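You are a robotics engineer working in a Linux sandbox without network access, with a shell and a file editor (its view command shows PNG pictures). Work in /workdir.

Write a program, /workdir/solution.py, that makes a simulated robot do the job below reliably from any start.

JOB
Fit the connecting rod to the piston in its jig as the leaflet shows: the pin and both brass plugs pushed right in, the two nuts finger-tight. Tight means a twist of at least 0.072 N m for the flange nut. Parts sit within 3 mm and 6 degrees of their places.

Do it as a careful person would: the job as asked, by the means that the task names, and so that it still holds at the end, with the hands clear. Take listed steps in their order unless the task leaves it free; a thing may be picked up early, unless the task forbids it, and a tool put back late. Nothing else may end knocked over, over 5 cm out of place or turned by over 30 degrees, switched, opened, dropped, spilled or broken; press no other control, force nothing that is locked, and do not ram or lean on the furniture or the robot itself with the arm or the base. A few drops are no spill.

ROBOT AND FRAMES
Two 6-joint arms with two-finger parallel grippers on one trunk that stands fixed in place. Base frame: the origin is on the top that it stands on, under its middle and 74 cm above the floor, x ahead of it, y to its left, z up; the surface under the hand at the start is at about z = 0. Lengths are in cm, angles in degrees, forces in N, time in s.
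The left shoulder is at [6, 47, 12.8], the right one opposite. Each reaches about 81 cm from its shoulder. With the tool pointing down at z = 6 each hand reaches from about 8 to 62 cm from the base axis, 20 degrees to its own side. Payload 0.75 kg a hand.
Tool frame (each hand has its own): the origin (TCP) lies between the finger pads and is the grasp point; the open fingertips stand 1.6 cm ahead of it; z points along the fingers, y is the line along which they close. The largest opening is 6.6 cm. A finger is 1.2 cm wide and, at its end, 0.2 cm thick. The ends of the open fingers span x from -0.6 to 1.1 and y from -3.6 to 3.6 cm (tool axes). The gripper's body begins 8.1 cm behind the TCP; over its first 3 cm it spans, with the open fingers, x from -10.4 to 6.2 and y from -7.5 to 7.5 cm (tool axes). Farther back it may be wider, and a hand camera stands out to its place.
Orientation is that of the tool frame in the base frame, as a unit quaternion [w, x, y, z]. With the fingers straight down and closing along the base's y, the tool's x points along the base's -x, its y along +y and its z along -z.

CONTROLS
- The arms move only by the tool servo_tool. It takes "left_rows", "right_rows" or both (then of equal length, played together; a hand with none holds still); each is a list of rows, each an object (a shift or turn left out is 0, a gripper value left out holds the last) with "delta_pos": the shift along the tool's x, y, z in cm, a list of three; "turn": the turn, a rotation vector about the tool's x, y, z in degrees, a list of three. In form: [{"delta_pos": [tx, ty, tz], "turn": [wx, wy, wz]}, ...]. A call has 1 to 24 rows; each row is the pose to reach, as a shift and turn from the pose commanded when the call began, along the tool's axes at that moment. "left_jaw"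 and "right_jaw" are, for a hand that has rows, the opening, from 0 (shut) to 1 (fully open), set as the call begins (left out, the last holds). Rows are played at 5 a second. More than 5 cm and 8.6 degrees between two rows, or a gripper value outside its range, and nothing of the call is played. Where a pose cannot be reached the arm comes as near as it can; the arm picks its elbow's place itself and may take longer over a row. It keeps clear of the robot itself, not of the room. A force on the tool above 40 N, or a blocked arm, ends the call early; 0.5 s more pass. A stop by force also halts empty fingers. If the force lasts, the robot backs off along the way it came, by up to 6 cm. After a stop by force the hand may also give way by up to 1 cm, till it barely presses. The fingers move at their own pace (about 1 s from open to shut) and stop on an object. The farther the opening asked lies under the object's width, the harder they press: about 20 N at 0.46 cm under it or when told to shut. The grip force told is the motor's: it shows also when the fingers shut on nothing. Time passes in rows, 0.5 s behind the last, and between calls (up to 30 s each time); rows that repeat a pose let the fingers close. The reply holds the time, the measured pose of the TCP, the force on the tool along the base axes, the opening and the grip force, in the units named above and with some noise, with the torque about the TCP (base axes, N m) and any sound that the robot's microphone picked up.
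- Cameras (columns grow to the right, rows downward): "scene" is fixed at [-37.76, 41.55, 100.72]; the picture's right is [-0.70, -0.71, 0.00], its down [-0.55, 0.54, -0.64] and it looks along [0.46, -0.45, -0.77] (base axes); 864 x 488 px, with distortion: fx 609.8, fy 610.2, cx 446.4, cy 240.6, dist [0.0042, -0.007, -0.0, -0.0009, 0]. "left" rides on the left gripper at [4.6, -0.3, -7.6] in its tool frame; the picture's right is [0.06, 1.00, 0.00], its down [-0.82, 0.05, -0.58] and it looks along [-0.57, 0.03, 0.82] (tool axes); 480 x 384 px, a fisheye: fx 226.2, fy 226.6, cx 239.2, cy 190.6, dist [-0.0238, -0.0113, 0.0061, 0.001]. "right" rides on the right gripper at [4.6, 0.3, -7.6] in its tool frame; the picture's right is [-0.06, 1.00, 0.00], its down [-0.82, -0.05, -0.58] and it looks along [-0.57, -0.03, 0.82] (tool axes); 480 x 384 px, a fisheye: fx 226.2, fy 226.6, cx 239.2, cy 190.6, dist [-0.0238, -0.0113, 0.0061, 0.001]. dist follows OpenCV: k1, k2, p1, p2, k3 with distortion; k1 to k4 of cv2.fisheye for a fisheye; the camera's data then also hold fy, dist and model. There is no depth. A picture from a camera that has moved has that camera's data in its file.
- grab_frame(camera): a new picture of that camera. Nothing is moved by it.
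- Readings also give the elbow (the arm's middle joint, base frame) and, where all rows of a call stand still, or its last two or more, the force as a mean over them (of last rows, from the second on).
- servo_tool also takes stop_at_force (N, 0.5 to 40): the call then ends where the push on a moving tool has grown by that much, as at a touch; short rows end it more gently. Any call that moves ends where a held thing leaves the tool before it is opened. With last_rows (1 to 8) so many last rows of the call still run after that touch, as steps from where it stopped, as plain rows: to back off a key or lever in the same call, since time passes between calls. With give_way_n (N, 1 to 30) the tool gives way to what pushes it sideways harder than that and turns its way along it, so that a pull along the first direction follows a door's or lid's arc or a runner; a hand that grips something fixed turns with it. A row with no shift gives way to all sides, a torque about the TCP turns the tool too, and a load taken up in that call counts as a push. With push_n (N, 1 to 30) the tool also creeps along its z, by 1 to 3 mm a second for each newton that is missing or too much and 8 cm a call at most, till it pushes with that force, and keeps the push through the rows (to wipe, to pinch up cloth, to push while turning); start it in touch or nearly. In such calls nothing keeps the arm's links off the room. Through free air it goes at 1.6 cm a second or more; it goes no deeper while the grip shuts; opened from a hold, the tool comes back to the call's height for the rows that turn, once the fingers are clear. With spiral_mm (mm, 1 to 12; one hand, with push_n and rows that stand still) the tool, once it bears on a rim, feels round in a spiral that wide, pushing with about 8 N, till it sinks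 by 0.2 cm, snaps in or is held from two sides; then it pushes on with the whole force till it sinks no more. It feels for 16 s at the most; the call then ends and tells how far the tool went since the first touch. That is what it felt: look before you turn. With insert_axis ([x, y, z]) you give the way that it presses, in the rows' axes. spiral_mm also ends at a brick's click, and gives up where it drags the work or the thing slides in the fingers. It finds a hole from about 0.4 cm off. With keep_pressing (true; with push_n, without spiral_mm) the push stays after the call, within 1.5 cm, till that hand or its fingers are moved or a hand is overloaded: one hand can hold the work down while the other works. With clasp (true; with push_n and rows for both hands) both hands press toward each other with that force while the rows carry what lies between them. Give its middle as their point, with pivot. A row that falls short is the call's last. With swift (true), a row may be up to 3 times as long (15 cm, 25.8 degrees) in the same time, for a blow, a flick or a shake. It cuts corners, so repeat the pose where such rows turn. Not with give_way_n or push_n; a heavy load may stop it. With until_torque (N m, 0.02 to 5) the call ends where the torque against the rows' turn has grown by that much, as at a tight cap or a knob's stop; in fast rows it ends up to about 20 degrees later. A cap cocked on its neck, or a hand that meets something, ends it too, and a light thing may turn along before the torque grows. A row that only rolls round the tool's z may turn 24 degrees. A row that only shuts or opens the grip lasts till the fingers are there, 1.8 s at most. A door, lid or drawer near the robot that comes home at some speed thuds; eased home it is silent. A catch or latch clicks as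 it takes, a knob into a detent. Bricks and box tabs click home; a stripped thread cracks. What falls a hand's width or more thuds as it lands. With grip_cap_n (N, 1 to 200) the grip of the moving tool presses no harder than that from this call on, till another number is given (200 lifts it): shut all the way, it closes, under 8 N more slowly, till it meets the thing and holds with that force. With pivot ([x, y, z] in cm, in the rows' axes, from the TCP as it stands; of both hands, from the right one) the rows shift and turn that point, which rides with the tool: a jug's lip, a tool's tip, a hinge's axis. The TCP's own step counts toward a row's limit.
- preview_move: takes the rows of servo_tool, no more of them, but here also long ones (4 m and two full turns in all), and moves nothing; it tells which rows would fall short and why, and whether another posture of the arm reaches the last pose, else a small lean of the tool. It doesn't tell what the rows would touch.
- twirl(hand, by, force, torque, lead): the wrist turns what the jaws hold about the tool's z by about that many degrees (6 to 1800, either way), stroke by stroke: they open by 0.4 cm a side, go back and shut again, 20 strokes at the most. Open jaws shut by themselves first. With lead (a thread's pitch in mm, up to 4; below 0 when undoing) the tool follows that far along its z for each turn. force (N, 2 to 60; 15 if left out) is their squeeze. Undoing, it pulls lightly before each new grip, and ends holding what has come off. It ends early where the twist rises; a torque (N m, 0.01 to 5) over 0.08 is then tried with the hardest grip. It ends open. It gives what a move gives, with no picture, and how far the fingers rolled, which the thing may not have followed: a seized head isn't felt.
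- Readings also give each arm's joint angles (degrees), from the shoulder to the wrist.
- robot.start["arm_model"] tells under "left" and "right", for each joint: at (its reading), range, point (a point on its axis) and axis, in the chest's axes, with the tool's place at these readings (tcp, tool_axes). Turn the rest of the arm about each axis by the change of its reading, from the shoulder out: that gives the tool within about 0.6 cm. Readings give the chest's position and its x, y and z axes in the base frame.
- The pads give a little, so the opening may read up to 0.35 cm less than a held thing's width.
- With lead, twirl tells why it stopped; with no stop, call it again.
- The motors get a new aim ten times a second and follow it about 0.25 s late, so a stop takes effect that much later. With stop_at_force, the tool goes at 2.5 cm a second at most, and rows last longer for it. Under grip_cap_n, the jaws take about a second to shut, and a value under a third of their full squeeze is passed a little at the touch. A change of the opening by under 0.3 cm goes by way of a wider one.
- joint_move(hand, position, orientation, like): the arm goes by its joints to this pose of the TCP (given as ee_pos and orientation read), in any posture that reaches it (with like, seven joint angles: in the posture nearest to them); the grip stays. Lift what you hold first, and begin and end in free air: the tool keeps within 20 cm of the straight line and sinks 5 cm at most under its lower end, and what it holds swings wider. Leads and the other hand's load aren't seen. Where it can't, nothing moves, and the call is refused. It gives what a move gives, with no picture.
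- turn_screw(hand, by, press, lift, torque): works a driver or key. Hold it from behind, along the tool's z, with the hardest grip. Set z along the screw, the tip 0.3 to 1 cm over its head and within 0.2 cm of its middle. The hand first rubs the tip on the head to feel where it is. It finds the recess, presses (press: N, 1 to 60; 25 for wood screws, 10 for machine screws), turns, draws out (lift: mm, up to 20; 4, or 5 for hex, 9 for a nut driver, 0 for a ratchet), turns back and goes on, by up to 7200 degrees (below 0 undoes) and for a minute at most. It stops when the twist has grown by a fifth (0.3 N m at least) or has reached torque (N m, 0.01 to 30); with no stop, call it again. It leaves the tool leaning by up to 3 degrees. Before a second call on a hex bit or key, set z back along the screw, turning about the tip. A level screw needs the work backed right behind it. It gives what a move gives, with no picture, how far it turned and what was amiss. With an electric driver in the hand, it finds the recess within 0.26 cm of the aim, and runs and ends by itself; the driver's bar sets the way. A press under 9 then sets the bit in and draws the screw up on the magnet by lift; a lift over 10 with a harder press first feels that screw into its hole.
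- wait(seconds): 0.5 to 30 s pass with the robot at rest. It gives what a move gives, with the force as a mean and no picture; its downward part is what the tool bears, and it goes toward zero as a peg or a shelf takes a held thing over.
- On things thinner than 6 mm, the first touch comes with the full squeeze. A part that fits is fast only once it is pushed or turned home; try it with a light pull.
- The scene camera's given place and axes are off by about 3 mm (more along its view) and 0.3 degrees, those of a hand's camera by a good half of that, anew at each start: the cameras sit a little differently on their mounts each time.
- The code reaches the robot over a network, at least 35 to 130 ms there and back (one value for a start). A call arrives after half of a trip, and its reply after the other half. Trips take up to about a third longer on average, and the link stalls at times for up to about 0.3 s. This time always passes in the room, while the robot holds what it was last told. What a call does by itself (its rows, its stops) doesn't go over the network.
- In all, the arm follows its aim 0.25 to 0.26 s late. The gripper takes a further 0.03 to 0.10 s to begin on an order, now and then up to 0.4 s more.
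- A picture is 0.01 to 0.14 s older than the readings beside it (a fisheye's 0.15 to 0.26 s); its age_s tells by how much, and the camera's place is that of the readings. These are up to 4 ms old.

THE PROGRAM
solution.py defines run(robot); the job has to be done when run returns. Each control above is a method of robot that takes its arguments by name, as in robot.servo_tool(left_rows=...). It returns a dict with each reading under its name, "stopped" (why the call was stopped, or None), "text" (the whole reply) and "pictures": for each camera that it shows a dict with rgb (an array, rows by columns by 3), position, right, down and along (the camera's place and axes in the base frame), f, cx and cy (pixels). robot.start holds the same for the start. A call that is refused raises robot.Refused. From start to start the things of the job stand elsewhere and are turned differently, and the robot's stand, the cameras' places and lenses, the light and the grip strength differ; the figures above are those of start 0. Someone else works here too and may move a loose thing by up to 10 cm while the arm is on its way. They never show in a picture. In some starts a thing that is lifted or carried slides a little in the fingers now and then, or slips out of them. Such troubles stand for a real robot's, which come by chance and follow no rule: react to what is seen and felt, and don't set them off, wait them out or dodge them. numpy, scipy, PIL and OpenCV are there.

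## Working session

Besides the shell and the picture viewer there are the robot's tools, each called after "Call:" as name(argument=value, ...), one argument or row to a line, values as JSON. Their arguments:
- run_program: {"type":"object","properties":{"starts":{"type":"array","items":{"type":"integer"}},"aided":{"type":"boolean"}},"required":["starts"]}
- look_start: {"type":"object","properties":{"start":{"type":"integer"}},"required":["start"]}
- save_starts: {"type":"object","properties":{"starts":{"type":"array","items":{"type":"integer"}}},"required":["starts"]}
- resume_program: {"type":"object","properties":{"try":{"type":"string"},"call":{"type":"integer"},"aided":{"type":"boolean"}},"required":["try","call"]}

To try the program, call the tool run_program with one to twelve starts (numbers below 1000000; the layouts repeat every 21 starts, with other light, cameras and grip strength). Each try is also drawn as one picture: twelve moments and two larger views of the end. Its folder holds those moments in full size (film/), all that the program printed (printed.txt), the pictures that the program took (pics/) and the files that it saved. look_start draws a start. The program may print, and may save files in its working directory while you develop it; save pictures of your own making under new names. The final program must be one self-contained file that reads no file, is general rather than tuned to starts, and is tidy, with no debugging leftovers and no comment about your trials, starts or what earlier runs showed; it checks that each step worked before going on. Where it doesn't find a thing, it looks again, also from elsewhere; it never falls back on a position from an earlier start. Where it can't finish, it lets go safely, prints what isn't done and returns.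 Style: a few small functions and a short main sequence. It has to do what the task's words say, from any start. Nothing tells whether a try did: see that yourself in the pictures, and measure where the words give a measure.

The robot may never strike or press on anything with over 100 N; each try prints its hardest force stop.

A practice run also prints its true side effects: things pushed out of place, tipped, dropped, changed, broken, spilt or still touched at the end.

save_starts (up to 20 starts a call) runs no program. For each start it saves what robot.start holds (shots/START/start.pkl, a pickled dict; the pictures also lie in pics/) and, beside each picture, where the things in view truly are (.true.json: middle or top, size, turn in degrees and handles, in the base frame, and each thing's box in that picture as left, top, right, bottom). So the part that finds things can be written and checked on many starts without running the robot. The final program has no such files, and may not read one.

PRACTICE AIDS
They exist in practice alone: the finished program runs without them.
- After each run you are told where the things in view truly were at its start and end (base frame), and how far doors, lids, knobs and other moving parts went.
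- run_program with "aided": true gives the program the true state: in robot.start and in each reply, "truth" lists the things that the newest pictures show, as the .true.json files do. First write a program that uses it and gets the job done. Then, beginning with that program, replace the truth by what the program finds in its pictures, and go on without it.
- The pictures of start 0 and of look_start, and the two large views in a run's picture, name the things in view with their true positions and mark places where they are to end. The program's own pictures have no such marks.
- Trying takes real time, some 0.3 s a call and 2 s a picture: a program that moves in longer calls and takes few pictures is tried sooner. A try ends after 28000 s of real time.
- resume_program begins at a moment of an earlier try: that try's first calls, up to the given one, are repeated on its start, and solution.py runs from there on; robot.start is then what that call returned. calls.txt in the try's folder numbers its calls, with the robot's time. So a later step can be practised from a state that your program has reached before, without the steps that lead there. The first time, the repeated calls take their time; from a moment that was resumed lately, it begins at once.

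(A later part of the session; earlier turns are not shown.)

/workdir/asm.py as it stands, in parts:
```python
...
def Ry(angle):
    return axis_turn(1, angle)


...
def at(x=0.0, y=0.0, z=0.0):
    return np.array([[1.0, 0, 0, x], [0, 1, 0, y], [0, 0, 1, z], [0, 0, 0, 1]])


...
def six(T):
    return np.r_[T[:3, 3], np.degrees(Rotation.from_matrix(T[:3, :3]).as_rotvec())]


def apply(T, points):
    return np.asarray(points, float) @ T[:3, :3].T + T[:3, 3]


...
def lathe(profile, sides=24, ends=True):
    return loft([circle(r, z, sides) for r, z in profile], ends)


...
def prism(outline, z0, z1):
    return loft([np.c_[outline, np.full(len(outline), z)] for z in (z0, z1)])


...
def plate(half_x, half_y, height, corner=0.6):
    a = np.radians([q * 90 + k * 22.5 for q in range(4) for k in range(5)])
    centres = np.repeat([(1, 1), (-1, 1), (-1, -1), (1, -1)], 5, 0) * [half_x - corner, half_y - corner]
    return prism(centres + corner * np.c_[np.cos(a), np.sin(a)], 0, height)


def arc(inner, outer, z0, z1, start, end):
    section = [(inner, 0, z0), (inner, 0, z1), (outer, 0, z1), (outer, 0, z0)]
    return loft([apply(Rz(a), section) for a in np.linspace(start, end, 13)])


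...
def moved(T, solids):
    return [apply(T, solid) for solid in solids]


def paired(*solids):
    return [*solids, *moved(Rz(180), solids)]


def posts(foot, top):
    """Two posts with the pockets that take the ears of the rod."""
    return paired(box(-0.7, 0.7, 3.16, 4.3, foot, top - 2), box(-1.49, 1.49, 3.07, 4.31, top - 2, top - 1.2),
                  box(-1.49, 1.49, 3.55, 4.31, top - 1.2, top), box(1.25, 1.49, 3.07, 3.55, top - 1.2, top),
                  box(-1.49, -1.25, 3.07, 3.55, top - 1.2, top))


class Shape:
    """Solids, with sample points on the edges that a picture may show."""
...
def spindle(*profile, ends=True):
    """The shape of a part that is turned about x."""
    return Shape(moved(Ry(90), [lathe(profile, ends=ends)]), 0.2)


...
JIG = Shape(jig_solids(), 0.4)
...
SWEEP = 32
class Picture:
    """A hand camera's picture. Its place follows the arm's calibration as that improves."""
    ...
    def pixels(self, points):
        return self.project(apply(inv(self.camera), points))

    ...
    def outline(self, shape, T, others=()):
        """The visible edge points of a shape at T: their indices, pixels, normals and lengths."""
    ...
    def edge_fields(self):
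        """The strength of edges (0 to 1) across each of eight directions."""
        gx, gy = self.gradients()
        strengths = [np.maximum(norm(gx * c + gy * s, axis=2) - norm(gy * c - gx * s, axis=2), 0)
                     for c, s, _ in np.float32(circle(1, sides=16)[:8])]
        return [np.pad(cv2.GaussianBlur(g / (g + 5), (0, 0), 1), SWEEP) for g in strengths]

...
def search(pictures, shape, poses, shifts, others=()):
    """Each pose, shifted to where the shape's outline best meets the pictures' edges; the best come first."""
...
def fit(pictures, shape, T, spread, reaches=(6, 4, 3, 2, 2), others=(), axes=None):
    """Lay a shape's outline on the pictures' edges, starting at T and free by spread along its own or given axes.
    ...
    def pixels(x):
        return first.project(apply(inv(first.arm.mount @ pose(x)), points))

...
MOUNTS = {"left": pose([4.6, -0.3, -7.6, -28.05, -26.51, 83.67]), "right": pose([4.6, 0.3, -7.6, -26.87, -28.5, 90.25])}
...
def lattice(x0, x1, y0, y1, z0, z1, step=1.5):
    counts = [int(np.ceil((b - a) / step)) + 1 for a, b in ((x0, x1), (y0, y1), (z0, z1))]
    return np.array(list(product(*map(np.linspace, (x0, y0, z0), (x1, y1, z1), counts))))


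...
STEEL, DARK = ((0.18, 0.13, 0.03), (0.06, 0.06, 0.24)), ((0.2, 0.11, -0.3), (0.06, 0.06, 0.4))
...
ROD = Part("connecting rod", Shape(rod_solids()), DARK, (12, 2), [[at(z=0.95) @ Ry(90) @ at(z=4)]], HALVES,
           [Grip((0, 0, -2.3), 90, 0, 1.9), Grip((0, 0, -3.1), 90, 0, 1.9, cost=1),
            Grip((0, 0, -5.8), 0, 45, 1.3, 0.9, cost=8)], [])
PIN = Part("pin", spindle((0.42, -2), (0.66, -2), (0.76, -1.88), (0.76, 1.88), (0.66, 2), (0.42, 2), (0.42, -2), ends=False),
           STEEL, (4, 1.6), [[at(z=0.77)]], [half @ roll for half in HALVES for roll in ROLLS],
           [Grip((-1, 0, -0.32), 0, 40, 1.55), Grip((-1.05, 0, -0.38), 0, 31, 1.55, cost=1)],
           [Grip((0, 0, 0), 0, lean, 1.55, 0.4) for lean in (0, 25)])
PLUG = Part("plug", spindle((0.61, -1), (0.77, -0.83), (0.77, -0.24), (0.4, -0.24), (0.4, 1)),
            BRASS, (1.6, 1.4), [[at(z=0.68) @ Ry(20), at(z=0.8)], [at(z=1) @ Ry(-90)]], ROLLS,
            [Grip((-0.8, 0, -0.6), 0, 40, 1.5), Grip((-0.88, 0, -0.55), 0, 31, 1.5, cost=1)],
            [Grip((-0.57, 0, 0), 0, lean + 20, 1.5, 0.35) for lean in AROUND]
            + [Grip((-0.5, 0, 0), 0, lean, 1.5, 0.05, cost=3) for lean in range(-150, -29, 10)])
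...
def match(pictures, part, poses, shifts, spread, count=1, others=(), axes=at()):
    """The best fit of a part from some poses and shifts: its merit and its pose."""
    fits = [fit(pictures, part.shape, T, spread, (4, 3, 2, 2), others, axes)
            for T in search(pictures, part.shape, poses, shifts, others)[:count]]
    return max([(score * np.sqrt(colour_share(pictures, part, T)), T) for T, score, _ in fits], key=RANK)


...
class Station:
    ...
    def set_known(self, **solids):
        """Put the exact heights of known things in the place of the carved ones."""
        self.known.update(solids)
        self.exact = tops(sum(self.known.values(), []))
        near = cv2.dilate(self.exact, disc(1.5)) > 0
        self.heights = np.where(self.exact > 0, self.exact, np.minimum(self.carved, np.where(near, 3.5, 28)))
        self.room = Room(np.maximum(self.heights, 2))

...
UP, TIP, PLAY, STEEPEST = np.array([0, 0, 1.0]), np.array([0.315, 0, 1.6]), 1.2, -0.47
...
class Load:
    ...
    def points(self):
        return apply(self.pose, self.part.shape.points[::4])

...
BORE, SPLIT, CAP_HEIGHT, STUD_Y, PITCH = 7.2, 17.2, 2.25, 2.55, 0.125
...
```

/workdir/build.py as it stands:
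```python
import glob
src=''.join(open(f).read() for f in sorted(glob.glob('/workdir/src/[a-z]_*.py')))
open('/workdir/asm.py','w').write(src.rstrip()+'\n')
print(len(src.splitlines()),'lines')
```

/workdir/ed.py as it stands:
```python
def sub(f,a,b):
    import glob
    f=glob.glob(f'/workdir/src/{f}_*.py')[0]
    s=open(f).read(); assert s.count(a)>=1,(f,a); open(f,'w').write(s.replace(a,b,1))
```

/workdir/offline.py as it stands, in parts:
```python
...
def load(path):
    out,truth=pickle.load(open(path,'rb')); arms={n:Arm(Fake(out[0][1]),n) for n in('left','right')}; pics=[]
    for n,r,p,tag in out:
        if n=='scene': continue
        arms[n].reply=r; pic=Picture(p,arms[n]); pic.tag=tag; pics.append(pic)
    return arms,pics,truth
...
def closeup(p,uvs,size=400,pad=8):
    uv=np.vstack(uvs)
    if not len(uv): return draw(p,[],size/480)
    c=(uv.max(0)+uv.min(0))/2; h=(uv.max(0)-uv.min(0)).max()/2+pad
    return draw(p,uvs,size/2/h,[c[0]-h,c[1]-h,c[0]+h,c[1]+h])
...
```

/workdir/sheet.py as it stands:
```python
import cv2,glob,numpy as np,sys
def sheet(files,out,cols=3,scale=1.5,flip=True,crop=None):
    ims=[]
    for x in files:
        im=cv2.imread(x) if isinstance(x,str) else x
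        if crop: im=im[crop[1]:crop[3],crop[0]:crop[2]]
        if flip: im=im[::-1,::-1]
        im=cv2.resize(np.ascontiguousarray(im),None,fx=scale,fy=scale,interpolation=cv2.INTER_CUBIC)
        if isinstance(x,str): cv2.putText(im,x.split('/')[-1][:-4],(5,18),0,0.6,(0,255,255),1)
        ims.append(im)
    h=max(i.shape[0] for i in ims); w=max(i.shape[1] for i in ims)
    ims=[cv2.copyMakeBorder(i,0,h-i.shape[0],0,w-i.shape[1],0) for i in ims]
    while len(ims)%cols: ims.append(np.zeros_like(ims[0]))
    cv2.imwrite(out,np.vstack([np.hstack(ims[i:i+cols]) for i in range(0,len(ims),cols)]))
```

View /workdir/tmp/a.png

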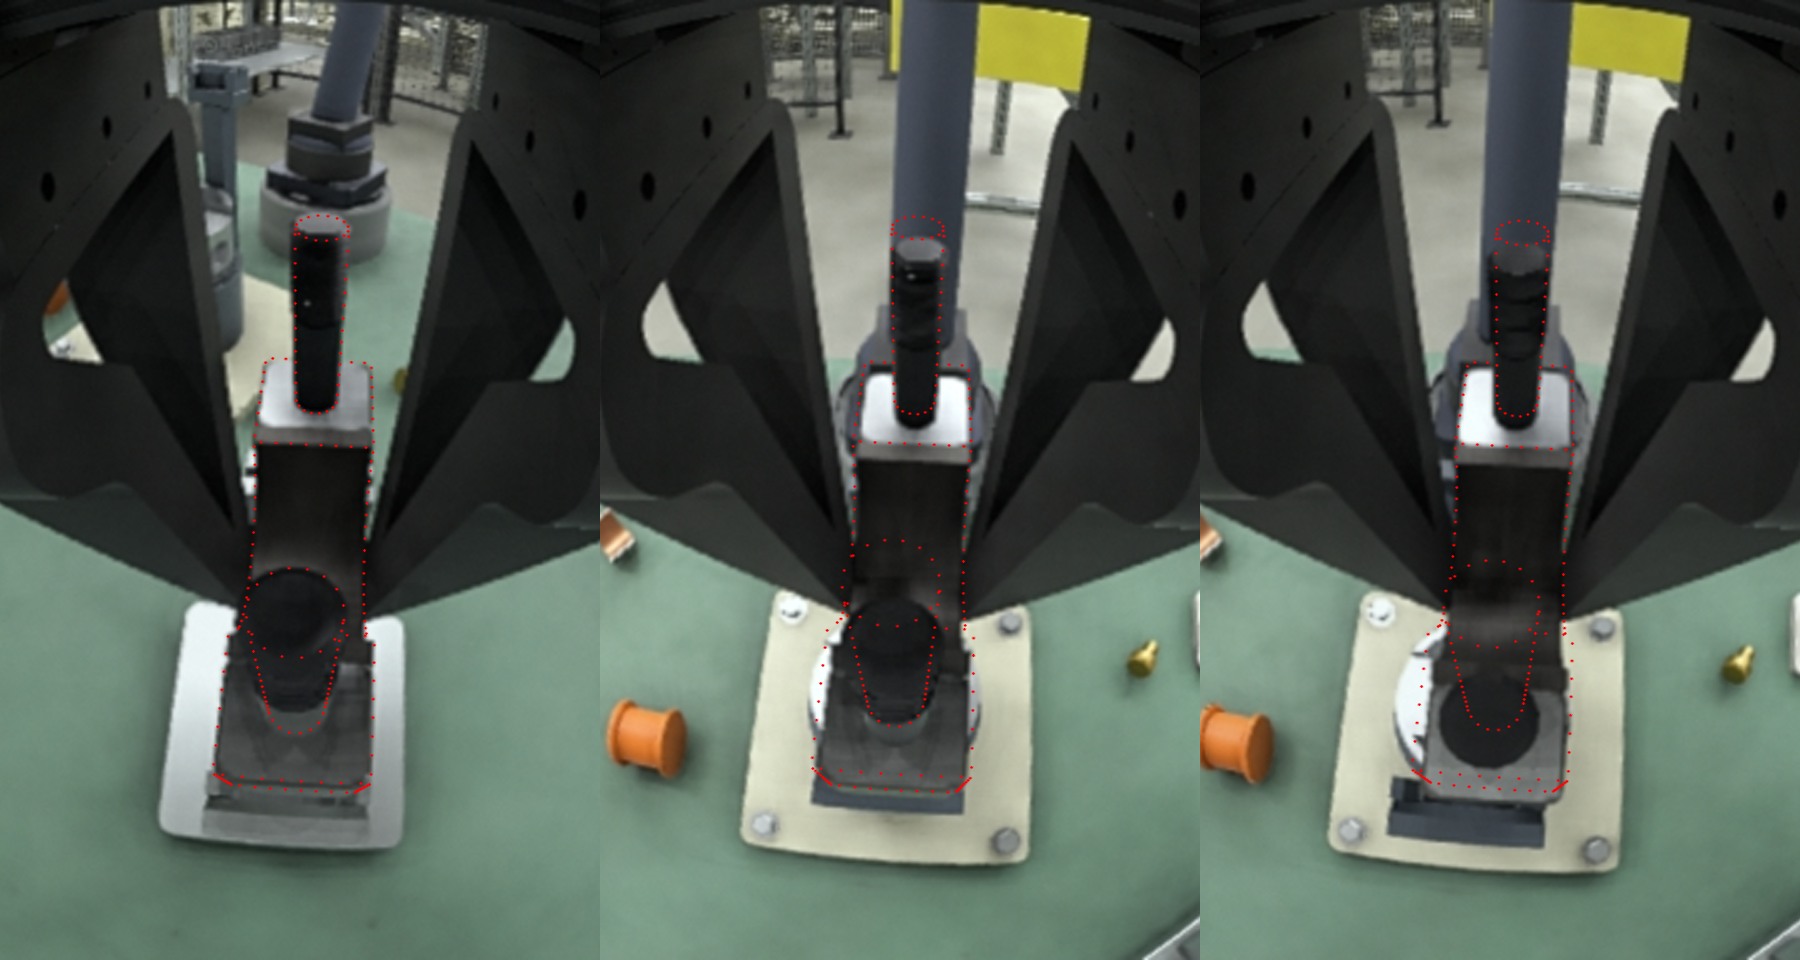

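```bash
cd /workdir
python - <<'EOF'
from ed import sub
sub('a','norm(d[3:]) / 7)','norm(d[3:]) / 8.4)')
sub('b','''def jig_solids():
    """The jig with the piston: x runs along the pin, the origin is on the bench."""
    y = np.linspace(-1.4, 1.4, 5)
    boss = prism([*zip(np.sqrt(2.9 ** 2 - y * y), y), (1.04, 1.4), (1.04, -1.4)], 5.8, 8.7)
    bolts = [apply(at(5.5, side), lathe([(0.69, 1), (0.69, 1.69)], 12)) for side in (5.5, -5.5)]
    return [plate(6.6, 6.6, 1), lathe([(3.39, 1), (3.39, 5.8)], 32), *posts(1, 16.3),
            *paired(boss, arc(2.55, 2.9, 5.8, 9.4, 28.9, 151.1), *bolts)]
''','''def piston_solids():
    """What stands out of the jig: x runs along the pin, the origin is on the bench."""
    y = np.linspace(-1.4, 1.4, 5)
    boss = prism([*zip(np.sqrt(2.9 ** 2 - y * y), y), (1.04, 1.4), (1.04, -1.4)], 5.8, 8.7)
    mouth = apply(at(z=BORE) @ Ry(90), lathe([(0.83, 2), (0.83, 2.87)]))
    return paired(boss, mouth, arc(2.55, 2.9, 5.8, 9.4, 28.9, 151.1))


def jig_solids():
    bolts = [apply(at(5.5, side), lathe([(0.69, 1), (0.69, 1.69)], 12)) for side in (5.5, -5.5)]
    return [plate(6.6, 6.6, 1), lathe([(3.39, 1), (3.39, 5.8)], 32), *posts(1, 16.3), *paired(*bolts), *piston_solids()]
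''')
sub('b','''JIG = Shape(jig_solids(), 0.4)''','''JIG, PISTON = Shape(jig_solids(), 0.4), Shape(piston_solids(), 0.15)''')
sub('b','''def loft(''','''BORE, SPLIT, CAP_HEIGHT, STUD_Y, PITCH = 7.2, 17.2, 2.25, 2.55, 0.125


def loft(''')
sub('k','''BORE, SPLIT, CAP_HEIGHT, STUD_Y, PITCH = 7.2, 17.2, 2.25, 2.55, 0.125


''','')
sub('c','''        return [np.pad(cv2.GaussianBlur(g / (g + 5), (0, 0), 1), SWEEP) for g in strengths]''','''        return np.array([np.pad(cv2.GaussianBlur(g / (g + 5), (0, 0), 1), SWEEP) for g in strengths])''')
sub('c','''        _, pixels, normals, lengths = self.outline(shape, T, others)
        directions = np.round(np.arctan2(normals[:, 1], normals[:, 0]) * 8 / np.pi).astype(int) % 8
        fields, size = self.edge_fields(), 2 * SWEEP + 1
''','''        i, pixels, normals, lengths = self.outline(shape, T, others)
        directions = np.round(np.arctan2(normals[:, 1], normals[:, 0]) * 8 / np.pi).astype(int) % 8
        fields, size = self.edge_fields(), 2 * SWEEP + 1
        if len(shifts) < 600:
            spots = np.clip(self.pixels(apply(T, shape.points[i]) + shifts[:, None]), 0, [479, 383])
            u, v = spots.round().astype(int).T + SWEEP
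            return lengths @ fields[directions[:, None], v, u], lengths.sum()
''')
sub('c','''        """How much of a shape's outline meets edges after each of some shifts, and how long that outline is."""''','''        """How much of a shape's outline meets edges after each of some shifts, and how long that outline is.

        For many shifts the outline is taken to keep its form.
        """''')
sub('g','''spindle((0.42, -2), (0.66, -2), (0.76, -1.88), (0.76, 1.88), (0.66, 2), (0.42, 2), (0.42, -2), ends=False),
           STEEL, (4, 1.6), [[at(z=0.77)]]''','''spindle((0.47, -1.92), (0.59, -2), (0.64, -2), (0.81, -1.92), (0.81, 1.92), (0.64, 2), (0.59, 2),
                          (0.47, 1.92), (0.47, -1.92), ends=False),
           STEEL, (4, 1.6), [[at(z=0.8)]]''')
EOF
python build.py; cat > t_hand4.py <<'EOF'
from offline import *
import sys
def getpic(run,st,k,gap):
    f=glob.glob(f'runs/{run}/pics/{k:03d}_*.png')[0][:-4]; n=f.split('_')[-1]; arm=st.arms[n=='right']
    d=json.load(open(f+'.json')); d['rgb']=cv2.imread(f+'.png')[:,:,::-1].copy(); C=np.eye(4); C[:3]=np.array([d['right'],d['down'],d['along'],d['position']]).T
    T=C@inv(MOUNTS[n]); x,y,z,w=Rotation.from_matrix(T[:3,:3]).as_quat()
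    arm.reply={n+'_orientation':[w,x,y,z],n+'_ee_pos':T[:3,3],n+'_gripper_width':gap}; return Picture(d,arm)
def measure(p,part,hold):
    tool=p.tool; poses=[tool@at(*TIP)@Ry(a)@at(*-TIP)@hold for a in np.linspace(-18,18,19)]
    shifts=lattice(-.6,.6,0,0,-.5,1,.06)@tool[:3,:3].T
    return match([p],part,poses,shifts,[.15,.02,.15,.3,6,.5],3,axes=tool)
ims=[]
for run,part,ks,gap in (('027_start6',ROD,(65,69,81),1.88),('027_start9',PIN,(127,132,140,146,208),1.49),('027_start3',PIN,(120,124,132,140,151),1.47),('027_start9',PLUG,(264,267,302,306),1.43)):
    n,st,_=pickle.load(open(f'runs/{run}/cp1.pkl','rb')); st.set_known(); hold=inv(part.grips[0].pose)
    for k in ks:
        p=getpic(run,st,k,gap); t=time.time(); m,T=measure(p,part,hold); t=time.time()-t
        oth=moved(T,part.shape.solids)+st.known[ROD.name]
        J0=search([p],JIG,[st.jig],lattice(*[-.7,.7]*3,.1),oth)[0]
        out=[]
        for S in (st.jig,J0):
            J,s,_=fit([p],JIG,S,[1,1,1,.15,.15,.15],(6,4,3,2,2),oth); out+=[round(s,2),apply(J@inv(st.jig),T[:3,3])-T[:3,3]]
        P,s,_=fit([p],PISTON,J,[.005]*3+[.02,.02,5],(4,3,2,2),oth+moved(J,JIG.solids[:12]))
        print(run,k,round(t,1),round(m,2),six(at(*-TIP)@inv(p.tool)@T@inv(hold)@at(*TIP))[[0,2,4]],'rel',apply(st.jig@inv(J),T[:3,3])-st.jig[:3,3]+[16,0,0],*out,'piston',round(s,2),six(inv(J)@P)[[0,1,2,5]])
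        ims.append(cv2.resize(closeup(p,[p.outline(part.shape,T)[1],p.outline(PISTON,P,oth)[1]],330,15),(320,320)))
ims.append(ims[-1]*0); cv2.imwrite('tmp/a.png',np.vstack([np.hstack(ims[i:i+6]) for i in (0,6,12)]))
EOF
python t_hand4.py
```

```text
1409 lines
027_start6 65 0.5 0.24 [-0.01 -0.03 -3.4 ] rel [31.48 16.97 15.68] 0.55 [0.26 0.19 0.36] 0.56 [0.22 0.16 0.32] piston 0.51 [ 0.   0.  -0.   1.4]
027_start6 69 0.5 0.22 [-0.05  0.35 -5.16] rel [16.56  0.04 20.47] 0.69 [ 0.03 -0.03  0.13] 0.69 [ 0.03 -0.03  0.13] piston 0.43 [-0.   -0.    0.   -1.82]
027_start6 81 0.5 0.25 [-0.04  0.39 -8.69] rel [15.92  0.39 20.07] 0.69 [ 0.04 -0.06  0.13] 0.69 [ 0.04 -0.06  0.12] piston 0.52 [ 0.   -0.   -0.    0.28]
027_start9 127 0.4 0.29 [-0.04  0.35 -0.27] rel [ 9.03 29.3   5.67] 0 [ 0. -0.  0.] 0 [-0.7 -0.7 -0.7] piston 0 [0. 0. 0. 0.]
027_start9 132 0.4 0.26 [-0.2   0.83 -3.52] rel [15.85  5.05  6.5 ] 0.58 [0.39 0.21 0.18] 0.57 [0.39 0.2  0.18] piston 0.5 [-0.   -0.    0.    0.74]
027_start9 140 0.4 0.29 [ 0.    0.12 -8.52] rel [15.75  5.44  6.7 ] 0.57 [0.41 0.24 0.18] 0.36 [ 0.39 -0.23  0.13] piston 0.49 [ 0.    0.   -0.    1.64]
027_start9 146 0.4 0.3 [  0.02   0.01 -14.33] rel [16.03  6.01  6.48] 0.56 [0.34 0.19 0.23] 0.36 [ 0.39 -0.59  0.17] piston 0.28 [ 0.   -0.   -0.    0.47]
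027_start9 208 0.4 0.32 [ 0.04 -0.   -8.39] rel [15.75  6.53  7.11] 0.57 [0.37 0.13 0.26] 0.34 [ 0.35 -0.64  0.13] piston 0.32 [ 0.  -0.  -0.  -0.6]
027_start3 120 0.4 0.26 [ 0.69  0.47 -0.82] rel [ 5.76 25.07  2.62] 0 [-0. -0.  0.] 0 [-0.7 -0.7 -0.7] piston 0 [0. 0. 0. 0.]
027_start3 124 0.4 0.24 [0.81 0.24 0.06] rel [16.48 -5.48  6.87] 0.54 [-0.17  0.42  0.05] 0.31 [-0.18 -0.31  0.03] piston 0.18 [ 0.   -0.    0.   -1.11]
027_start3 132 0.4 0.18 [  0.65   0.35 -19.49] rel [16.09 -4.55  6.64] 0.56 [-0.2   0.44  0.06] 0.38 [-0.04 -0.44  0.26] piston 0.47 [-0.   0.  -0.   0.4]
027_start3 140 0.4 0.15 [  0.58   0.07 -20.3 ] rel [16.07 -4.83  6.3 ] 0.53 [-0.02  0.3   0.09] 0.33 [ 0.11 -0.29  0.37] piston 0.36 [ 0.    0.    0.   -1.32]
027_start3 151 0.4 0.14 [  0.6    0.08 -20.96] rel [15.88 -4.05  6.01] 0.53 [0.02 0.24 0.12] 0.25 [ 0.12 -0.33  0.36] piston 0.18 [0.   0.   0.   0.41]
027_start9 264 0.3 0.29 [ 0.08 -0.2  -1.47] rel [14.96 35.83  4.62] 0.66 [0.52 0.4  0.56] 0.66 [0.49 0.31 0.53] piston 0.25 [ 0.    0.   -0.    1.44]
027_start9 267 0.3 0.26 [ 0.05  0.01 12.82] rel [15.74  4.34  6.73] 0.58 [0.41 0.2  0.2 ] 0.45 [0.42 0.28 0.2 ] piston 0.46 [-0.   -0.    0.   -0.81]
027_start9 302 0.3 0.15 [ 0.43  0.91 18.64] rel [ 4.61 18.85  1.65] 0.5 [ 0.16 -0.    0.  ] 0.53 [-0.38  1.53  1.52] piston 0 [0. 0. 0. 0.]
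027_start9 306 0.3 0.11 [ 0.41  0.94 18.55] rel [1.29 9.06 0.71] 0.35 [0.37 0.11 0.15] 0.35 [-0.35  0.19  0.5 ] piston 0.0 [-0.  0.  0.  0.]
```

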